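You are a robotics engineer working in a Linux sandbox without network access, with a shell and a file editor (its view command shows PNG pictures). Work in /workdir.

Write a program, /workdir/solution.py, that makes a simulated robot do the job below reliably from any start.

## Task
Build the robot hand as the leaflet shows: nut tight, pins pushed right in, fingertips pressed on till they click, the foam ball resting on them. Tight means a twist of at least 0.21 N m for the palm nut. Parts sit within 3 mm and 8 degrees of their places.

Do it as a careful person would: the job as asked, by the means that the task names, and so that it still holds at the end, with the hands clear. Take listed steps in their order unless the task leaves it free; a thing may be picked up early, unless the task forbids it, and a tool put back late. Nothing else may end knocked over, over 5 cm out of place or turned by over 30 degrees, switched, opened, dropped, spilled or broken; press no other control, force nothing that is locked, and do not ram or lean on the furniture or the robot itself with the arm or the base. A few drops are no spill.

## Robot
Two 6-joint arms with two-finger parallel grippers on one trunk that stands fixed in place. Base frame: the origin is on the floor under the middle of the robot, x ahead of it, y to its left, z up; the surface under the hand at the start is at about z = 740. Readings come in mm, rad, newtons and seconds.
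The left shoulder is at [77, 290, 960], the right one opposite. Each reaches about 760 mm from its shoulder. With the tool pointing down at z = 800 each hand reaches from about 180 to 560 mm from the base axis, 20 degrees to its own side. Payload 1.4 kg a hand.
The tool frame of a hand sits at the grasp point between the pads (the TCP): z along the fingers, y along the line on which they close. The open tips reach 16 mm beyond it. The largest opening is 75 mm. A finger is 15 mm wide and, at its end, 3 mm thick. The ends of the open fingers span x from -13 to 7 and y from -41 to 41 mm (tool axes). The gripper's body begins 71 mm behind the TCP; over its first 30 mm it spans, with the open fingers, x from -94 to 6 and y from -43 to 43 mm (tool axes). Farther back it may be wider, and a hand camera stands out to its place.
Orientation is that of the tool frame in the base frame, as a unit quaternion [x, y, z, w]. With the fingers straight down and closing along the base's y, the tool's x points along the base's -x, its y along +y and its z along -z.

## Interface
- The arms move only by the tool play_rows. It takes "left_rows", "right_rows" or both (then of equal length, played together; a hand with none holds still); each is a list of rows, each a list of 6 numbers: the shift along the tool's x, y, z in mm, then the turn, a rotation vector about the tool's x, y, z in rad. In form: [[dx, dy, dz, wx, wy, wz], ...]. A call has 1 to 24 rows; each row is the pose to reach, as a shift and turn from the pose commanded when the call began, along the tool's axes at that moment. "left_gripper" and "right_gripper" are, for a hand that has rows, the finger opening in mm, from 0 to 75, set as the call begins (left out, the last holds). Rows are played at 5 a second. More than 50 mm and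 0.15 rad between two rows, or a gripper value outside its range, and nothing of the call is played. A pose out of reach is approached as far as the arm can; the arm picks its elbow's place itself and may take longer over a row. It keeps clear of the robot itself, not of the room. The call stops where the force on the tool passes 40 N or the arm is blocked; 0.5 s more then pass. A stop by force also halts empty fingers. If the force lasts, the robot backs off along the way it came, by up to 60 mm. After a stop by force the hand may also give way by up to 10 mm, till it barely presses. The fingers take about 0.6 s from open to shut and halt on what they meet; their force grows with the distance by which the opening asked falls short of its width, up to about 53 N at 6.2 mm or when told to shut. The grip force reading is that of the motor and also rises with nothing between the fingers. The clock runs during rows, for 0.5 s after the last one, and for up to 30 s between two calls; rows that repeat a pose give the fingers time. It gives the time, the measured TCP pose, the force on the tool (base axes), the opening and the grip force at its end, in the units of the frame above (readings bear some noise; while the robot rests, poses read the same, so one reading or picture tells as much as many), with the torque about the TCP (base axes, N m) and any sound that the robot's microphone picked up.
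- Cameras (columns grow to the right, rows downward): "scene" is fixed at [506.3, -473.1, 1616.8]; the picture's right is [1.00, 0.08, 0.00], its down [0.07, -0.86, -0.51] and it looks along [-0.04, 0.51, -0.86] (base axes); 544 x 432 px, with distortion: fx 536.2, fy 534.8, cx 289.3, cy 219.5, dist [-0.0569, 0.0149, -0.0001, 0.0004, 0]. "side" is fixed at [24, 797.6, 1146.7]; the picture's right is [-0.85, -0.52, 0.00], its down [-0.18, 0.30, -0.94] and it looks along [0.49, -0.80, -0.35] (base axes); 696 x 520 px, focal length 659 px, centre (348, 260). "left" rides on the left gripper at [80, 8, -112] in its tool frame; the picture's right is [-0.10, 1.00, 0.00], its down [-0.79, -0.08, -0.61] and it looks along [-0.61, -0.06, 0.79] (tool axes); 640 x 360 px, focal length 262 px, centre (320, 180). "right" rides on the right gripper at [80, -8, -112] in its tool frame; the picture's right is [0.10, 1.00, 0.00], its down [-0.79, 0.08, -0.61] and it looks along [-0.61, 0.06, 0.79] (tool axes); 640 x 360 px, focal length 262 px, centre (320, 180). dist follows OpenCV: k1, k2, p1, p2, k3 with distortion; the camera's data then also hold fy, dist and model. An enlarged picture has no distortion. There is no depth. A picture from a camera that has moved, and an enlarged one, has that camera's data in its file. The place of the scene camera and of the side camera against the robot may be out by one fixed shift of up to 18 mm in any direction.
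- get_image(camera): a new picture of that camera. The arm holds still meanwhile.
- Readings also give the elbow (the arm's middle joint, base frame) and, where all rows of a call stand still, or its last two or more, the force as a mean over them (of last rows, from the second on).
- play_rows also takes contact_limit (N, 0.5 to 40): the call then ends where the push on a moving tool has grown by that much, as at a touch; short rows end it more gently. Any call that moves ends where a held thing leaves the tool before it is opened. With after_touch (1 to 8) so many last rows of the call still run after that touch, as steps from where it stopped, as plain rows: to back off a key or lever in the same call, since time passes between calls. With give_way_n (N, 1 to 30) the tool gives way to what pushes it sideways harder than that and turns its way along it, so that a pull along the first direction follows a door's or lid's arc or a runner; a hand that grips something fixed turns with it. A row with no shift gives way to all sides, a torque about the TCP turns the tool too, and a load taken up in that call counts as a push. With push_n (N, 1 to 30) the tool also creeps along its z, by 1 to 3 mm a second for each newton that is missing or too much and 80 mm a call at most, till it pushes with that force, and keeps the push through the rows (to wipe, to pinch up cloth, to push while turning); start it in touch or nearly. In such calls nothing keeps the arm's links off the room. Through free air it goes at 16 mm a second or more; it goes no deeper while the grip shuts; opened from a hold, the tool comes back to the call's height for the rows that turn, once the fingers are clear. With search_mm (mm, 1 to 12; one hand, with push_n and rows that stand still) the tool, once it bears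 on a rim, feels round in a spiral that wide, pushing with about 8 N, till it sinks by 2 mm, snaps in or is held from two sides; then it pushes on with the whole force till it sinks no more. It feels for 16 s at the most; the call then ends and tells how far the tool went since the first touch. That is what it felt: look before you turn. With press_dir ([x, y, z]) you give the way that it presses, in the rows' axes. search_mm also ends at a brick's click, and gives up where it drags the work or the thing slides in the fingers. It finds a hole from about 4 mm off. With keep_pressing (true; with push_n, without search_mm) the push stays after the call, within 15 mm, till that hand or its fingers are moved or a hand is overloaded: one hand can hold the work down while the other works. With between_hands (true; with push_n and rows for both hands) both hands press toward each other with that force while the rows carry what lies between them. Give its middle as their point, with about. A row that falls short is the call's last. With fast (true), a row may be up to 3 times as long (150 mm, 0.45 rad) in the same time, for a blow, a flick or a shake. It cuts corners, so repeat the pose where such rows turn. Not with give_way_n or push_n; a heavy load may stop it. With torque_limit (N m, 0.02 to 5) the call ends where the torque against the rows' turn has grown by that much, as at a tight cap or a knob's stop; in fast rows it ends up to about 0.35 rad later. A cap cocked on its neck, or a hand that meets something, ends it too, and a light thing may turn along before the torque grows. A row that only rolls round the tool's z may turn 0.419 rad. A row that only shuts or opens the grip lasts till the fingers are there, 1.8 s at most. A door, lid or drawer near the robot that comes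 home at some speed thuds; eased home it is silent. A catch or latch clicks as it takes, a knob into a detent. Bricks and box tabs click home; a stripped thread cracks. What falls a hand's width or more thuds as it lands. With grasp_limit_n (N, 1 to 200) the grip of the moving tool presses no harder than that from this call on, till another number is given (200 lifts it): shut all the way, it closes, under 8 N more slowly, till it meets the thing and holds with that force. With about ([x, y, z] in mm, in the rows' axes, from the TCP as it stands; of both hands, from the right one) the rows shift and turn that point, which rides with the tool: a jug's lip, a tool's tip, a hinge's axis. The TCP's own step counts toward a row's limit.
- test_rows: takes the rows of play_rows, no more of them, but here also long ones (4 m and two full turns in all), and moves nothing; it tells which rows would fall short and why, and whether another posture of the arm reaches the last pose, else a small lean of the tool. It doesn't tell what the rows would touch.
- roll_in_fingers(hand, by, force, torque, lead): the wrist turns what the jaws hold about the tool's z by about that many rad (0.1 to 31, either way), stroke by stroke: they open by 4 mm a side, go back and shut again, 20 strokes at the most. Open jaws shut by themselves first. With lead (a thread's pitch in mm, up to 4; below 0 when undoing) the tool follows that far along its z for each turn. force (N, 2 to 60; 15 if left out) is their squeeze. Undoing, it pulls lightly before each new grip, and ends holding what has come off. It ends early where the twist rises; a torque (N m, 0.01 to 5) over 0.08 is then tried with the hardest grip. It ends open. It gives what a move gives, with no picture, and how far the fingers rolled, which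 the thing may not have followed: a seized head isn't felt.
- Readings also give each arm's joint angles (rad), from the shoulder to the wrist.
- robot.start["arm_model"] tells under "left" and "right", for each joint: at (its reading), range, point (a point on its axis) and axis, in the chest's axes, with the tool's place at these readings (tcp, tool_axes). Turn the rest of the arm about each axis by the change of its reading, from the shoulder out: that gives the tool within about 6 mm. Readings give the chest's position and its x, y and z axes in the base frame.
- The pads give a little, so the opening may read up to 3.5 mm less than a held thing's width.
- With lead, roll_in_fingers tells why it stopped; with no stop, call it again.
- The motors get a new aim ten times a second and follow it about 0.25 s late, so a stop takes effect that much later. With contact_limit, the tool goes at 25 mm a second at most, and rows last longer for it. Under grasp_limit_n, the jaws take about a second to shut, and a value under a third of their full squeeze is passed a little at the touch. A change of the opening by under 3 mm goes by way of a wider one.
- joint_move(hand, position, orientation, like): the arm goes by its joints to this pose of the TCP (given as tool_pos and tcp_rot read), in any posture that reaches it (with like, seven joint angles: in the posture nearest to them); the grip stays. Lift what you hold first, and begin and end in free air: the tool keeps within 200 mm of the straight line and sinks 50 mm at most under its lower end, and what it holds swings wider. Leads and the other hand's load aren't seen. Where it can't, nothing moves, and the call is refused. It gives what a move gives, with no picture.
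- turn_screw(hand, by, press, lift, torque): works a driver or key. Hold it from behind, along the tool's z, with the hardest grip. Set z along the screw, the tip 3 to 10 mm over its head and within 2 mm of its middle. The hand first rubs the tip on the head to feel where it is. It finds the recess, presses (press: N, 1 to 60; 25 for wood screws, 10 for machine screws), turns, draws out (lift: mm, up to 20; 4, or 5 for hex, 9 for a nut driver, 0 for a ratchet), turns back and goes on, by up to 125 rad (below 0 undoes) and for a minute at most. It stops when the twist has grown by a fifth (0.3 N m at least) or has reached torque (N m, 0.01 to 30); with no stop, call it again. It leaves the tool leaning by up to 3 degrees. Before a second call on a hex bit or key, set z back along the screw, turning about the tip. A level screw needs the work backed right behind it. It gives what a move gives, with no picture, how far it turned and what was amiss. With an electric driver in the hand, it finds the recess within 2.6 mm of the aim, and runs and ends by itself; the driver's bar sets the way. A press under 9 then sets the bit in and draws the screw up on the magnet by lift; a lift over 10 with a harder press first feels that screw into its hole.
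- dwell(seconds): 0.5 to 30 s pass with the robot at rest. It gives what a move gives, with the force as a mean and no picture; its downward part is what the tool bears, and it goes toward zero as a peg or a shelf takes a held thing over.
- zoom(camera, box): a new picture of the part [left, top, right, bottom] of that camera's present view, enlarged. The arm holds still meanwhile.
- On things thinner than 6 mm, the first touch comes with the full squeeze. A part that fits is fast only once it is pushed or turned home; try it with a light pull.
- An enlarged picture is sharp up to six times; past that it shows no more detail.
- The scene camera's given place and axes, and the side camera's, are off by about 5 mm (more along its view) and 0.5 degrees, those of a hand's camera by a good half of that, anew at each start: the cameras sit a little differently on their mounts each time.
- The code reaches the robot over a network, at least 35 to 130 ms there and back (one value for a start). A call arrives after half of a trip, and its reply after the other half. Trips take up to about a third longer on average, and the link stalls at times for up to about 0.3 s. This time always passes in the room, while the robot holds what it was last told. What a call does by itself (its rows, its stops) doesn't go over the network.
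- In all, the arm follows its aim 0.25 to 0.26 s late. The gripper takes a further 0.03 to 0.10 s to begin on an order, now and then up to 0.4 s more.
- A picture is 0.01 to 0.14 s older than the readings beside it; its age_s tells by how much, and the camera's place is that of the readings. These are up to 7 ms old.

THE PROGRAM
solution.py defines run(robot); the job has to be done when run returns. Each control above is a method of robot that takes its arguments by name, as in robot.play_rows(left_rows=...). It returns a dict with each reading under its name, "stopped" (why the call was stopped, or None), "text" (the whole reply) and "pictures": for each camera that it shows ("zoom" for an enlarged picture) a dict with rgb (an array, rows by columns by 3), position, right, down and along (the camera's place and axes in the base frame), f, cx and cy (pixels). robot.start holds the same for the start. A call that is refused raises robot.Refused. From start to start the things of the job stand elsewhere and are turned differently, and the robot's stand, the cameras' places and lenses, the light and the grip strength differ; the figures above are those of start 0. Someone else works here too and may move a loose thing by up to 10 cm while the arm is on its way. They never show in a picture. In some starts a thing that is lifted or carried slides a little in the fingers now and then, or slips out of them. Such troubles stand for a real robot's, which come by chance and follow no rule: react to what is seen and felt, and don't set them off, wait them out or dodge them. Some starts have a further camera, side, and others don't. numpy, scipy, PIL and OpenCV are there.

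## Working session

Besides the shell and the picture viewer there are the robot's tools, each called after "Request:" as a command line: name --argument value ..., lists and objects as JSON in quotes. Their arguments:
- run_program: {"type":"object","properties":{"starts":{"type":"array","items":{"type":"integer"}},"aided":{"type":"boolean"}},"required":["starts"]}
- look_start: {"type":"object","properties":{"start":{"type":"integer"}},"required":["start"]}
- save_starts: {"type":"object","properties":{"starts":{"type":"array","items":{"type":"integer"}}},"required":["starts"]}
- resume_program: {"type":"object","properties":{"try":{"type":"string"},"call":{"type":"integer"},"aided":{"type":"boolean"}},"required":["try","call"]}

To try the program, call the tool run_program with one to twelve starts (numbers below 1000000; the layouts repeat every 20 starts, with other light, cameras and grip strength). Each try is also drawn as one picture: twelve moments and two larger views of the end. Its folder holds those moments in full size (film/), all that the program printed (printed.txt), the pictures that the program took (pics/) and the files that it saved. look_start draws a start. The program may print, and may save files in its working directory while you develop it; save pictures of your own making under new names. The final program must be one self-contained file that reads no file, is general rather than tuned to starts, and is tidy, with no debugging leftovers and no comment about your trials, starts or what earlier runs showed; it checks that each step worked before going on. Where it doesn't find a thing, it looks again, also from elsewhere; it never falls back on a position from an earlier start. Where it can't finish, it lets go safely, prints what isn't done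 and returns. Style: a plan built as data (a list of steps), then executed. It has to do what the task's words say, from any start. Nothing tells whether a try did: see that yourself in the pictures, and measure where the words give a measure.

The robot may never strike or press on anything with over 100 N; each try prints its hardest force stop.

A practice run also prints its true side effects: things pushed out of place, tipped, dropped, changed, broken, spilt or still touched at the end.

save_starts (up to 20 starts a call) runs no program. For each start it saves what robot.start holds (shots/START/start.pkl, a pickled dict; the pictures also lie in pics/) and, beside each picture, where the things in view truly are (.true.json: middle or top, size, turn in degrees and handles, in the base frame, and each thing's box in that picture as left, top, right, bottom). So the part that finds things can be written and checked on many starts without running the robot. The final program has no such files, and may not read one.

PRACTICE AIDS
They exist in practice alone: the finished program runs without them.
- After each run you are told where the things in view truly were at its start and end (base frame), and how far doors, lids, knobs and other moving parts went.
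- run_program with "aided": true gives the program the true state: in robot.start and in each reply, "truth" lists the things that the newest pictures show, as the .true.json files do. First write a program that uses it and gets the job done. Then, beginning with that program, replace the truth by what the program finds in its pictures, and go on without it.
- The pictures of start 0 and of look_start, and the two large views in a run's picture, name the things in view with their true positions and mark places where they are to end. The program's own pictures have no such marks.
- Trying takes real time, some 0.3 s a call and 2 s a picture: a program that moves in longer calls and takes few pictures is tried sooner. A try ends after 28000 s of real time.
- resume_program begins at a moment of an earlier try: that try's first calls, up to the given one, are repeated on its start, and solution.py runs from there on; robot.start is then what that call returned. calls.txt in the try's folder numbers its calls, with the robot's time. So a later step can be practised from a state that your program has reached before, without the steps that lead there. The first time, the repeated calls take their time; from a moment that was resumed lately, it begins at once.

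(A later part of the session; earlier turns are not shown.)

```bash
cd /workdir && ls . src tools runs && cat src/a_geometry.py src/b_shapes.py src/d_fit.py
```

```text
.:
kin.pkl
pics
runs
shots
solution.py
src
start0
tools
v

runs:
002_start0
003_start0
004_start14
004_start16
004_start18
004_start4
005_start14
005_start4
006_start14
006_start4

src:
a_geometry.py
b_shapes.py
d_fit.py

tools:
__pycache__
devlib.py
exp.py
fit_base.py
fit_finger.py
fit_jaw.py
fit_plate.py
fit_small.py
kin1.py
kin2.py
kin3.py
model_fit.py
mont.py
"""Builds the robot hand of the leaflet: motors, palm plate, nut, fingers, pins, fingertips, ball.

Every part has a small solid model. Its edges are fitted to the pictures, so that the held part and
its seat are measured by the same hand camera, and the arm's own errors drop out.
Lengths are in mm, angles in rad, poses are 4 x 4 matrices.
"""
from dataclasses import dataclass, field

import cv2
import numpy as np
from scipy.optimize import least_squares
from scipy.spatial import ConvexHull
from scipy.spatial.transform import Rotation

TABLE = 740.0
DEG = np.pi / 180
THIRD = 2 * np.pi / 3
EX, EY, EZ = np.eye(3)


# ---------------------------------------------------------------- poses

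def unit(v):
    v = np.asarray(v, float)
    return v / np.maximum(np.linalg.norm(v, axis=-1, keepdims=True), 1e-12)


def pose(rotation, position=(0, 0, 0)):
    T = np.eye(4)
    T[:3, :3], T[:3, 3] = rotation, position
    return T


def shift(x=0.0, y=0.0, z=0.0):
    return pose(np.eye(3), (x, y, z))


def turn(rotvec):
    return pose(cv2.Rodrigues(np.asarray(rotvec, float))[0])


def inv(T):
    return pose(T[:3, :3].T, -T[:3, :3].T @ T[:3, 3])


def carry(T, points):
    return np.asarray(points, float) @ T[:3, :3].T + T[:3, 3]


def from_row(row):
    return shift(*row[:3]) @ turn(row[3:])


def to_row(T):
    return np.r_[T[:3, 3], Rotation.from_matrix(T[:3, :3]).as_rotvec()]


def gap(A, B):
    """Distance and angle between two poses."""
    row = to_row(inv(A) @ B)
    return np.linalg.norm(row[:3]), np.linalg.norm(row[3:])


def blend(A, B, share):
    return A @ from_row(share * to_row(inv(A) @ B))


def heading(v):
    return np.arctan2(v[1], v[0])


def wrap(angle, period=2 * np.pi):
    return (angle + period / 2) % period - period / 2


def angle_between(a, b):
    return np.arccos(np.clip(unit(a) @ unit(b), -1, 1))


def swing(a, b):
    """The least turn that takes direction a to direction b."""
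    return turn(unit(np.cross(a, b)) * angle_between(a, b))


def standing(x, y, yaw=0.0, z=TABLE):
    return shift(x, y, z) @ turn(EZ * yaw)


# ---------------------------------------------------------------- arm kinematics

class Chain:
    """The six joints of an arm: a turret, three pitch joints, a side swing and a roll."""
    USED = [0, 1, 3, 4, 5, 6]

    def __init__(self, model, chest):
        self.rest = np.array(model["at"])[self.USED]
        self.low, self.high = np.array(model["range"])[self.USED].T
        self.points = np.array(model["point"])[self.USED] + chest
        self.axes = unit(np.array(model["axis"])[self.USED])
        axes = Rotation.from_matrix(np.array(model["tool_axes"]).T).as_matrix()
        self.tool = pose(axes, np.array(model["tcp"]) + chest)
        wrist = self.points[5] + self.axes[5] * ((self.points[4] - self.points[5]) @ self.axes[5])
        self.wrist = carry(inv(self.tool), wrist)
        self.foot = self.points[0, :2]
        self.offset = np.linalg.norm(self.points[1, :2] - self.foot)
        self.upper, self.fore, self.drop = np.linalg.norm(np.diff([*self.points[1:4], wrist], axis=0), axis=1)
        self.zero = self._angles(self.tool[None])[0]
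        nudged = np.array([self.forward(self.rest + 0.01 * e) for e in np.eye(6)])
        self.sign = np.sign(np.diag(self._angles(nudged) - self.zero))

    def links(self, q):
        """How far each link has moved from its rest pose."""
        T, moved = np.eye(4), []
        for point, axis, angle in zip(self.points, self.axes, q - self.rest):
            R = cv2.Rodrigues(axis * angle)[0]
            T = T @ pose(R, point - R @ point)
            moved.append(T)
        return moved

    def forward(self, q):
        return self.links(q)[-1] @ self.tool

    def _angles(self, T):
        x, z = T[:, :3, 0], T[:, :3, 2]
        wrist = T[:, :3, :3] @ self.wrist + T[:, :3, 3]
        flat = wrist[:, :2] - self.foot
        out = np.c_[unit(flat), np.zeros(len(T))]
        side = np.cross(EZ, out)
        pitch = np.arctan2((z * out).sum(1), -z[:, 2])
        lean = np.arcsin(np.clip((z * side).sum(1), -1, 1))
        inward = -(out * np.cos(pitch)[:, None] + EZ * np.sin(pitch)[:, None])
        roll = np.arctan2((np.cross(inward, x) * z).sum(1), (inward * x).sum(1))
        r = np.linalg.norm(flat, axis=1) - self.offset - self.drop * np.sin(pitch)
        h = wrist[:, 2] - self.points[1, 2] + self.drop * np.cos(pitch)
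        cosine = (r * r + h * h - self.upper ** 2 - self.fore ** 2) / (2 * self.upper * self.fore)
        elbow = np.where(np.abs(cosine) < 0.997, np.arccos(np.clip(cosine, -1, 1)), np.nan)
        shoulder = np.arctan2(r, h) - np.arctan2(self.fore * np.sin(elbow), self.upper + self.fore * np.cos(elbow))
        return np.c_[np.arctan2(flat[:, 1], flat[:, 0]), shoulder, elbow, -pitch - shoulder - elbow, lean, roll]

    def inverse(self, T):
        """Joint angles for one pose or many; NaN where the arm is too short."""
        q = self.rest + self.sign * (self._angles(np.reshape(T, (-1, 4, 4))) - self.zero)
        return q.reshape(np.shape(T)[:-2] + (6,))

    def slack(self, T):
        """The least angle that any joint has left at these poses; below zero they are out of reach."""
        q = self.inverse(T)
        room = np.minimum(q - self.low, self.high - q)
        room[..., 2] -= 0.25
        return np.nan_to_num(room.min(-1), nan=-1.0)


# ---------------------------------------------------------------- solid models

EYE = np.eye(4)


def spread(length):
    """Shares of a length, about one to the millimetre."""
    count = max(2, round(length))
    return (np.arange(count) + 0.5) / count


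def circle(radius, z, angles):
    return np.c_[radius * np.cos(angles), radius * np.sin(angles), np.full(len(angles), float(z))]


def corners(xs, ys, zs):
    return np.array([(x, y, z) for x in xs for y in ys for z in zs], float)


class Shape:
    """Convex solids, sharp edges (point, tangent) and round flanks (centre, axis, radius, slope)."""

    def __init__(self):
        self.solids, self.edges, self.flanks = [], [], []

    def solid(self, points):
        points = np.asarray(points, float)
        planes = np.unique(ConvexHull(points).equations.round(4), axis=0)
        self.solids.append((planes, points))
        return self

    def line(self, *points, closed=False):
        points = np.array(points + points[:closed], float)
            along = a + np.outer(spread(np.linalg.norm(b - a)), b - a)
            self.edges.append(np.c_[along, np.tile(unit(b - a), (len(along), 1))])
        return self

    def rings(self, *rings):
        for radius, z in rings:
            angles = 2 * np.pi * spread(2 * np.pi * radius)
            self.edges.append(np.c_[circle(radius, z, angles), circle(1, 0, angles + np.pi / 2)])
        return self

    def flank(self, *profile):
        for (r0, z0), (r1, z1) in zip(profile, profile[1:]):
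            self.flanks.append(np.array([(0, 0, z0 + s * (z1 - z0), *EZ, r0 + s * (r1 - r0), (r1 - r0) / (z1 - z0))
                                         for s in spread(np.hypot(r1 - r0, z1 - z0))]))
        return self

    def round(self, *profile, sides=14):
        return self.solid(np.vstack([circle(r, z, 2 * np.pi * np.arange(sides) / sides) for r, z in profile]))

    def lathe(self, *profile):
        return self.round(*profile).flank(*profile)

    def tube(self, inner, outer, bottom, top, sides=12):
        for k in range(sides):
            angles = 2 * np.pi * np.array([k - 0.05, k + 1.05]) / sides
            self.solid(np.vstack([circle(r, z, angles) for r in (inner * 1.045, outer) for z in (bottom, top)]))
        return self

    def add(self, other, T=EYE):
        R = T[:3, :3]
        for planes, points in other.solids:
            normals = planes[:, :3] @ R.T
            self.solids.append((np.c_[normals, planes[:, 3] - normals @ T[:3, 3]], carry(T, points)))
        self.edges += [np.c_[carry(T, e[:, :3]), e[:, 3:] @ R.T] for e in other.edges]
        self.flanks += [np.c_[carry(T, f[:, :3]), f[:, 3:6] @ R.T, f[:, 6:]] for f in other.flanks]
        return self

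    def around(self, other, count=3):
        for k in range(count):
            self.add(other, turn(EZ * 2 * np.pi * k / count))
        return self

    def points(self):
        return np.vstack([points for _, points in self.solids])

    def _planes(self):
        sizes = [len(planes) for planes, _ in self.solids]
        return np.vstack([planes for planes, _ in self.solids]).astype(np.float32), np.cumsum([0] + sizes[:-1])

    def distance(self, points):
        """A lower bound of each point's distance from the solids; below zero inside."""
        planes, starts = self._planes()
        heights = np.asarray(points, np.float32) @ planes[:, :3].T + planes[:, 3]
        return np.maximum.reduceat(heights, starts, axis=-1).min(-1)

    def hides(self, points, eye, swell=-0.15):
        """Which of the points the solids hide from the eye."""
        if not self.solids or not len(points):
            return np.zeros(len(points), bool)
        planes, starts = self._planes()
        near = points.astype(np.float32) @ planes[:, :3].T + (planes[:, 3] - swell)
        far = (planes[:, :3] @ eye + planes[:, 3] - swell).astype(np.float32)
        with np.errstate(divide="ignore", invalid="ignore"):
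            cut = near / (near - far)
        enter = np.where(near > 0, np.where(far > 0, 2, cut), 0)
        leave = np.where((far > 0) & (near <= 0), cut, 1)
        return (np.maximum.reduceat(enter, starts, axis=1) < np.minimum.reduceat(leave, starts, axis=1)).any(1)

    def outline(self, eye):
        """Points, tangents and curve numbers of all edges and flank silhouettes, hidden ones too."""
        curves = list(self.edges)
        for flank in self.flanks:
            centre, axis, radius, slope = flank[:, :3], flank[:, 3:6], flank[:, 6:7], flank[:, 7:]
            height = ((eye - centre) * axis).sum(1, keepdims=True)
            toward = eye - centre - height * axis
            cosine = (radius + slope * height) / np.maximum(np.linalg.norm(toward, axis=1, keepdims=True), 1e-6)
            sine, toward = np.sqrt(np.maximum(1 - cosine ** 2, 0)), unit(toward)
            across = np.cross(axis, toward)
            both = []
            for side in (1, -1):
                out = cosine * toward + side * sine * across
                both.append(np.c_[centre + radius * out, side * unit(axis + slope * out)][sine[:, 0] > 0])
            curves.append(np.vstack(both))
        stack = np.vstack(curves)
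        return stack[:, :3], stack[:, 3:], np.repeat(np.arange(len(curves)), [len(c) for c in curves])


# ---------------------------------------------------------------- fitting models to pictures

class View:
    """A picture without distortion and the pose of its camera (x right, y down, z ahead)."""

    def __init__(self, picture, T=None):
        rgb = np.ascontiguousarray(picture["rgb"], np.uint8)
        self.f, self.centre = picture["f"], np.array([picture["cx"], picture["cy"]]) - 0.5
        if picture.get("dist") is not None:
            lens = np.array([[self.f, 0, self.centre[0]], [0, self.f, self.centre[1]], [0, 0, 1]])
            given = lens.copy()
            given[1, 1] = picture.get("fy", self.f)
            rgb = cv2.undistort(rgb, given, np.asarray(picture["dist"], float), None, lens)
        self.rgb, self.size = rgb, np.array(rgb.shape[1::-1])
        self.T = camera_pose(picture) if T is None else T
        logs = cv2.GaussianBlur(np.sqrt(rgb.astype(np.float32) + 8), (0, 0), 0.7)
        self.tones = logs @ np.float32([[0.33, 0.9, -0.4], [0.33, -0.9, -0.4], [0.33, 0, 0.8]])

    def project(self, points):
        local = carry(inv(self.T), points)
        return self.centre + self.f * local[..., :2] / np.maximum(local[..., 2:], 1)

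    def holds(self, pixels, border=2):
        return ((pixels > border) & (pixels < self.size - 1 - border)).all(-1)

    def scale(self, point):
        """Pixels to the millimetre at a point."""
        return self.f / max(carry(inv(self.T), point)[2], 1)

    def on_level(self, pixels, z):
        """Where the rays of these pixels meet a level plane."""
        flat = (np.asarray(pixels, float) - self.centre) / self.f
        rays = flat @ self.T[:3, :2].T + self.T[:3, 2]
        return self.T[:3, 3] + rays * (z - self.T[2, 3]) / np.minimum(rays[..., 2:], -1e-3)


def camera_pose(picture):
    axes = np.c_[picture["right"], picture["down"], picture["along"]]
    return pose(Rotation.from_matrix(axes).as_matrix(), picture["position"])


def sample(image, pixels):
    return cv2.remap(image, np.float32(pixels), None, cv2.INTER_LINEAR, borderMode=cv2.BORDER_REPLICATE)


class Trace:
    """The edges of a shape that a view should show, and the steps of colour found across them."""

    def __init__(self, view, shape, T, screens=(), most=420):
        eye = view.T[:3, 3]
        own_eye = carry(inv(T), eye)
        points, tangents, curves = shape.outline(own_eye)
        keep = np.flatnonzero(view.holds(view.project(carry(T, points))))
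        stride = max(len(keep) / (1.7 * most), 1.5 / view.scale(T[:3, 3]), 1)
        keep = keep[(np.arange(int(len(keep) / stride)) * stride).astype(int)]
        for screen in screens:
            keep = keep[~screen.hides(carry(T, points[keep]), eye, 0.3)]
        keep = keep[~shape.hides(points[keep], own_eye)]
        self.view, self.kept, self.points, self.curves = view, keep, points[keep], curves[keep]
        self.pixels = view.project(carry(T, self.points))
        along = unit(view.project(carry(T, self.points + 0.1 * tangents[keep])) - self.pixels)
        self.normals = along[:, ::-1] * (1, -1)
        self.steps = self.strengths = None

    def seek(self, reach):
        """Finds the few strongest steps of colour within reach (pixels) across each edge point."""
        offsets = np.arange(-int(reach) - 2, int(reach) + 3)
        lines = self.pixels[:, None] + offsets[:, None] * self.normals[:, None]
        along = self.normals[:, None, ::-1] * (1.3, -1.3)
        tones = sum(sample(self.view.tones, lines + k * along) for k in (-1, 0, 1)) / 3
        slope = np.linalg.norm(tones[:, 2:] - tones[:, :-2], axis=2)
        before, here, after = slope[:, :-2], slope[:, 1:-1], slope[:, 2:]
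        peaks = np.where((here > before) & (here >= after), here, 0)
        places = offsets[2:-2] + 0.5 * (after - before) / np.maximum(2 * here - before - after, 1e-6)
        best = np.argsort(-peaks, axis=1)[:, :4]
        peaks = np.take_along_axis(peaks, best, 1)
        self.steps = np.where(peaks > 0, np.take_along_axis(places, best, 1), 0)
        self.strengths = peaks ** 2 / (peaks ** 2 + 0.5 ** 2) * np.sqrt(peaks / np.maximum(peaks[:, :1], 1e-6))

    def misses(self, T, blur):
        """How far each edge point lies from its likeliest step (pixels), and the trust in that."""
        moved = ((self.view.project(carry(T, self.points)) - self.pixels) * self.normals).sum(1)
        apart = self.steps - moved[:, None]
        trust = self.strengths * np.exp(-0.5 * (apart / blur) ** 2)
        sharp = trust ** 2 + 1e-30
        return (apart * sharp).sum(1) / sharp.sum(1), trust.max(1)

    def slopes(self, T):
        """How the edge points move across their edges with a shift and turn along the shape's axes."""
        M = inv(self.view.T) @ T
        local = carry(M, self.points)
        across = np.c_[self.normals, -(self.normals * local[:, :2]).sum(1) / local[:, 2]]
        across = (across * self.view.f / local[:, 2:]) @ M[:3, :3]
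        return np.c_[across, np.cross(self.points, across)]

    def equations(self, T, blur):
        """Normal equations for the pose. Each curve may lie a little off as a whole, as chamfers do."""
        miss, trust = self.misses(T, blur)
        rows = np.c_[self.slopes(T), miss]
        weights = trust / (0.6 * blur) ** 2
        system = rows.T @ (rows * weights[:, None])
        member = (self.curves == np.unique(self.curves)[:, None]) * weights
        sums, bias = member @ rows, 0.1 * self.view.scale(T[:3, 3]) + 0.1
        system -= sums.T @ (sums / (member.sum(1) + bias ** -2)[:, None])
        return system[:6, :6], system[:6, 6]


@dataclass
class Fit:
    T: np.ndarray
    weight: np.ndarray
    score: float = 0.0
    count: int = 0


def stiffness(shifts, turns):
    """The weight of a pose known within these mm and degrees along its own axes."""
    return np.diag(np.r_[np.ones(3) * shifts, np.ones(3) * turns * DEG] ** -2.0)


def refine(sights, shape, prior, weight, start=None, reach=2.5):
    """Draws a pose on to the edges in some (view, screens) pairs, from up to reach mm away."""
    T = prior if start is None else start
    total, traces = weight, []
    for share in (1, 0.45, 0.2):
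        traces = [Trace(view, shape, T, screens) for view, screens in sights]
        traces = [trace for trace in traces if len(trace.points) > 8]
        if not traces:
            return Fit(prior, weight)
        spans = [max(3.0, share * reach * trace.view.scale(T[:3, 3])) for trace in traces]
        for trace, span in zip(traces, spans):
            trace.seek(1.3 * span)
        for narrowing in (0.7, 0.6, 0.5, 0.4, 0.33):
            total, pull = weight.copy(), weight @ to_row(inv(T) @ prior)
            for trace, span in zip(traces, spans):
                more, more_pull = trace.equations(T, narrowing * span)
                total, pull = total + more, pull + more_pull
            T = T @ from_row(np.linalg.solve(total, pull))
    trust = np.concatenate([t.misses(T, max(1.0, 0.3 * t.view.scale(T[:3, 3])))[1] for t in traces])
    return Fit(T, total, float(trust.mean()), len(trust))


def slide(view, shape, guesses, screens=(), reach=20.0, grain=1.0, level=False):
    """Slides each guessed pose across the picture to where its edges match best; the best comes first."""
    middle = shape.points().mean(0)
    centre = carry(guesses[0], middle)
    shrink = min(1.0, 1 / (grain * view.scale(centre)))
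    span = max(2, round(reach * view.scale(centre) * shrink))
    tones = cv2.resize(view.tones, None, fx=shrink, fy=shrink, interpolation=cv2.INTER_AREA)
    dx, dy = (cv2.Sobel(tones, cv2.CV_32F, *order, scale=0.25) for order in ((1, 0), (0, 1)))
    xx, xy, yy = ((a * b) @ np.ones(3, np.float32) for a, b in ((dx, dx), (dx, dy), (dy, dy)))
    maps = []
    for angle in np.arange(8) * np.pi / 8:
        c, s = float(np.cos(angle)), float(np.sin(angle))
        share = (c * c * xx + 2 * c * s * xy + s * s * yy) / (xx + yy + 0.6)
        maps.append(np.pad(cv2.GaussianBlur(share * share, (0, 0), 0.6), span + 1, constant_values=0.1))
    found = []
    for T in guesses:
        trace = Trace(view, shape, T, screens, most=220)
        if len(trace.points) < 12:
            continue
        bins = np.round(heading(trace.normals.T) * 8 / np.pi).astype(int) % 8
        cells = np.round((trace.pixels + 0.5) * shrink - 0.5).astype(int)
        votes = sum(maps[b][v + 1:v + 2 * span + 2, u + 1:u + 2 * span + 2] for b, (u, v) in zip(bins, cells))
        v, u = np.unravel_index(votes.argmax(), votes.shape)
        move, here = np.array([u - span, v - span]) / shrink, carry(T, middle)
        there = (view.on_level(view.project(here) + move, here[2]) if level
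                 else here + view.T[:3, :2] @ move / view.scale(here))
        found.append((votes.max() / len(bins), shift(*(there - here)) @ T))
    return [T for _, T in sorted(found, key=lambda pair: -pair[0])]
```

```bash
cd /workdir && cat tools/devlib.py tools/exp.py tools/model_fit.py tools/mont.py
```

```text
import glob,os
for _f in sorted(glob.glob('/workdir/src/[a-y]_*.py')):
    exec(compile(open(_f).read(),_f,'exec'))
import sys,pickle,time; sys.path.insert(0,'/workdir/tools')
from devlib import *
def mount(h):
    s=1 if h=='left' else -1
    p=np.array([80.,8*s,-111.5]); a=unit([-0.61,-0.06*s,0.79]); r=unit(np.cross(a,EZ)); 
    if r[1]<0: r=-r
    return pose(np.c_[r,np.cross(a,r),a],p)
DOWN=pose(np.diag([-1.,1,-1]))
class A:
    def __init__(s,robot,h,log):
        s.r=robot; s.h=h; s.log=log; s.c=Chain(robot.start['arm_model'][h],np.array([0,0,960.])); s.read(robot.start); s.cmd=s.T.copy()
    def read(s,r):
        s.last=r; h=s.h
        s.T=pose(Rotation.from_quat(r[h+'_tcp_rot']).as_matrix(),r[h+'_tool_pos']); s.q=np.array(r[h+'_joint angles'])[Chain.USED]; s.w=r[h+'_grip_width']; s.F=np.array(r[h+'_wrist_force'])
    def play(s,Ts,grip=None,**k):
        for i in range(0,len(Ts),24):
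            rows=[to_row(inv(s.cmd)@T).tolist() for T in Ts[i:i+24]]
            a={s.h+'_rows':rows}
            if grip is not None: a[s.h+'_gripper']=grip
            r=s.r.play_rows(**a,**k); s.read(r); s.cmd=Ts[i:i+24][-1].copy()
            if r['stopped']: print('STOP',r['stopped']); s.cmd=s.T.copy(); break
        return r
    def line(s,T,step=25,**k):
        d,a=gap(s.cmd,T); n=max(1,int(np.ceil(max(d/step,a/0.12))))
        return s.play([blend(s.cmd,T,(i+1)/n) for i in range(n)],**k)
    def go(s,T,**k):
        q0=s.c.inverse(s.cmd); q1=s.c.inverse(T)
        for n in range(1,100):
            Ts=[s.cmd]+[s.c.forward(q0+(q1-q0)*(i+1)/n) for i in range(n-1)]+[T]
            g=np.array([gap(a,b) for a,b in zip(Ts,Ts[1:])]).max(0)
            if g[0]<40 and g[1]<0.14: break
        return s.play(Ts[1:]+[T],**k)
    def att(s,P,pitch=0,roll=0,lean=0):
        az=heading(np.asarray(P)[:2]-s.c.foot)
        return turn(EZ*az)@turn(-EY*pitch)@turn(EX*lean)@DOWN@turn(EZ*roll)
    def lookpose(s,P,dist,pitch,roll,lean,px=(320,90)):
        M=mount(s.h); pt=carry(M,unit([(px[0]-320)/261.7,(px[1]-180)/261.7,1])*dist)
        T=s.att(P,pitch,roll,lean); T[:3,3]=P-T[:3,:3]@pt
        return T
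    def pic(s,tag,box=None,cam=None):
        cam=cam or s.h
        r=s.r.zoom(camera=cam,box=[int(b) for b in box]) if box is not None else s.r.get_image(camera=cam)
        p=r['pictures']['zoom' if box is not None else cam]
        s.log.append(dict(tag=tag,hand=s.h,cam=cam,pic=p,T=s.T.copy(),q=s.q.copy(),w=s.w,cmd=s.cmd.copy(),box=box,truth=r.get('truth'),read={k:v for k,v in s.last.items() if k not in('pictures',)}))
        return p
def proj(p,P):
    d=np.asarray(P)-p['position']; z=d@p['along']
    return np.array([p['cx']+p['f']*(d@p['right'])/z,p['cy']+p['f']*(d@p['down'])/z]),z
def boxat(p,P,rad):
    c,z=proj(p,P); H,W=p['rgb'].shape[:2]; h=min(H/2,max(H/12,p['f']*rad/z)); w=h*W/H
    c=np.clip(c,[w,h],[W-w,H-h]); return [c[0]-w,c[1]-h,c[0]+w,c[1]+h]
def things(r,name): return [t for t in r['truth'] if name in t['name']]
import sys,pickle,json,glob; sys.path.insert(0,'/workdir/tools')
import devlib
from exp import *
from mont import mont
from PIL import Image
def loadpic(path):
    p=json.load(open(path+'.json')); p={k:(np.array(v) if isinstance(v,list) else v) for k,v in p.items()}; p['rgb']=np.array(Image.open(path+'.png').convert('RGB')); return p
def draw(view,items,up=2,crop=True,screens=(),most=2000):
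    im=cv2.resize(view.rgb,None,fx=up,fy=up,interpolation=cv2.INTER_CUBIC); allp=[]
    for shape,T in items:
        tr=Trace(view,shape,T,screens,most=most)
        if len(tr.points)==0: continue
        tr.seek(4); m,t=tr.misses(T,max(1,0.3*view.scale(T[:3,3])))
        for p,tt in zip(tr.pixels,t):
            cv2.circle(im,tuple(np.round(((p+.5)*up-.5)*16).astype(int).tolist()),14,(0,255,0) if tt>.3 else (255,0,255),-1,cv2.LINE_AA,4)
        allp.append(tr.pixels)
    if crop and allp:
        a=np.vstack(allp)*up; lo=np.maximum(a.min(0)-20,0).astype(int); hi=(a.max(0)+20).astype(int); im=im[lo[1]:hi[1],lo[0]:hi[0]]
    return Image.fromarray(im)
def bundle(make,P,obs,free,iters=4,reach=2.5,sig=1.0,screens=None):
    """obs: list of [view,T,weight]"""
    orig=devlib.spread
    for it in range(iters):
        rec=[]
        def r1(l): a=orig(l); rec.append(a); return a
        devlib.spread=r1; sh=make(**P); alt=[]
        for k in free:
            q=iter(rec); devlib.spread=lambda l:next(q); alt.append(make(**{**P,k:P[k]+0.01}))
        devlib.spread=orig
        H=np.eye(len(free))/sig**2; g=np.zeros(len(free)); sc=[]
        rr=reach*(1 if it<iters/2 else .4)
        for o in obs:
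            v,T,W=o[:3]; scr=o[3] if len(o)>3 else ()
            if it>=iters/2: f=refine([(v,scr)],sh,T,W,reach=rr); o[1]=T=f.T; sc.append(f.score)
            tr=Trace(v,sh,T,scr,most=900); s=v.scale(T[:3,3]); tr.seek(max(3,rr*s)); blur=max(1,rr*s*.4); m,t=tr.misses(T,blur); J=tr.slopes(T); eye=carry(inv(T),v.T[:3,3])
            K=[]; n0=len(sh.outline(eye)[0])
            for a in alt:
                pts=a.outline(eye)[0]
                K.append(((pts[tr.kept]-tr.points)*J[:,:3]).sum(1)/0.01 if len(pts)==n0 else np.zeros(len(m)))
            K=np.array(K).T; w=(t/(blur*1.5)**2)[:,None]
            A=J.T@(J*w)+W; B=J.T@(K*w); Ai=np.linalg.inv(A); b=J.T@(m*w[:,0])
            H+=K.T@(K*w)-B.T@Ai@B; g+=K.T@(m*w[:,0])-B.T@Ai@b; o[0]._upd=(Ai,B,b)
        d=np.linalg.solve(H,g)
        for k,x in zip(free,d): P[k]+=x
        for o in obs: Ai,B,b=o[0]._upd; o[1]=o[1]@from_row(Ai@(b-B@d))
    sd=np.sqrt(np.diag(np.linalg.inv(H)))
    print(' '.join(f'{k}={P[k]:.2f}({s:.2f})' for k,s in zip(free,sd))); print('scores',np.round(sc,2))
    return make(**P)
def init_hand(v,sh,T0,reach=40,scr=(),W=None,yaws=(0,),grain=1.5):
    W=stiffness(10,5) if W is None else W
    T=slide(v,sh,[T0],scr,reach=reach,grain=grain)[0]
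    c=v.T[:3,3]; T=shift(*c)@swing(T0[:3,3]-c,T[:3,3]-c)@shift(*-c)@T0; T=slide(v,sh,[T@turn(EZ*y*DEG) for y in yaws],scr,reach=8,grain=grain*.7)[0]
    return refine([(v,scr)],sh,T,W,reach=3*grain)
import sys
from PIL import Image
def mont(files,out,cols=2,scale=1.0):
    ims=[f if isinstance(f,Image.Image) else Image.open(f).convert('RGB') for f in files]
    if scale!=1: ims=[i.resize((int(i.width*scale),int(i.height*scale)),Image.LANCZOS) for i in ims]
    w=max(i.width for i in ims);h=max(i.height for i in ims)
    rows=(len(ims)+cols-1)//cols
    M=Image.new('RGB',(w*cols,h*rows))
    for k,i in enumerate(ims): M.paste(i,((k%cols)*w,(k//cols)*h))
    M.save(out)
if __name__=='__main__':
    mont(sys.argv[4:],sys.argv[1],int(sys.argv[2]),float(sys.argv[3]))
```

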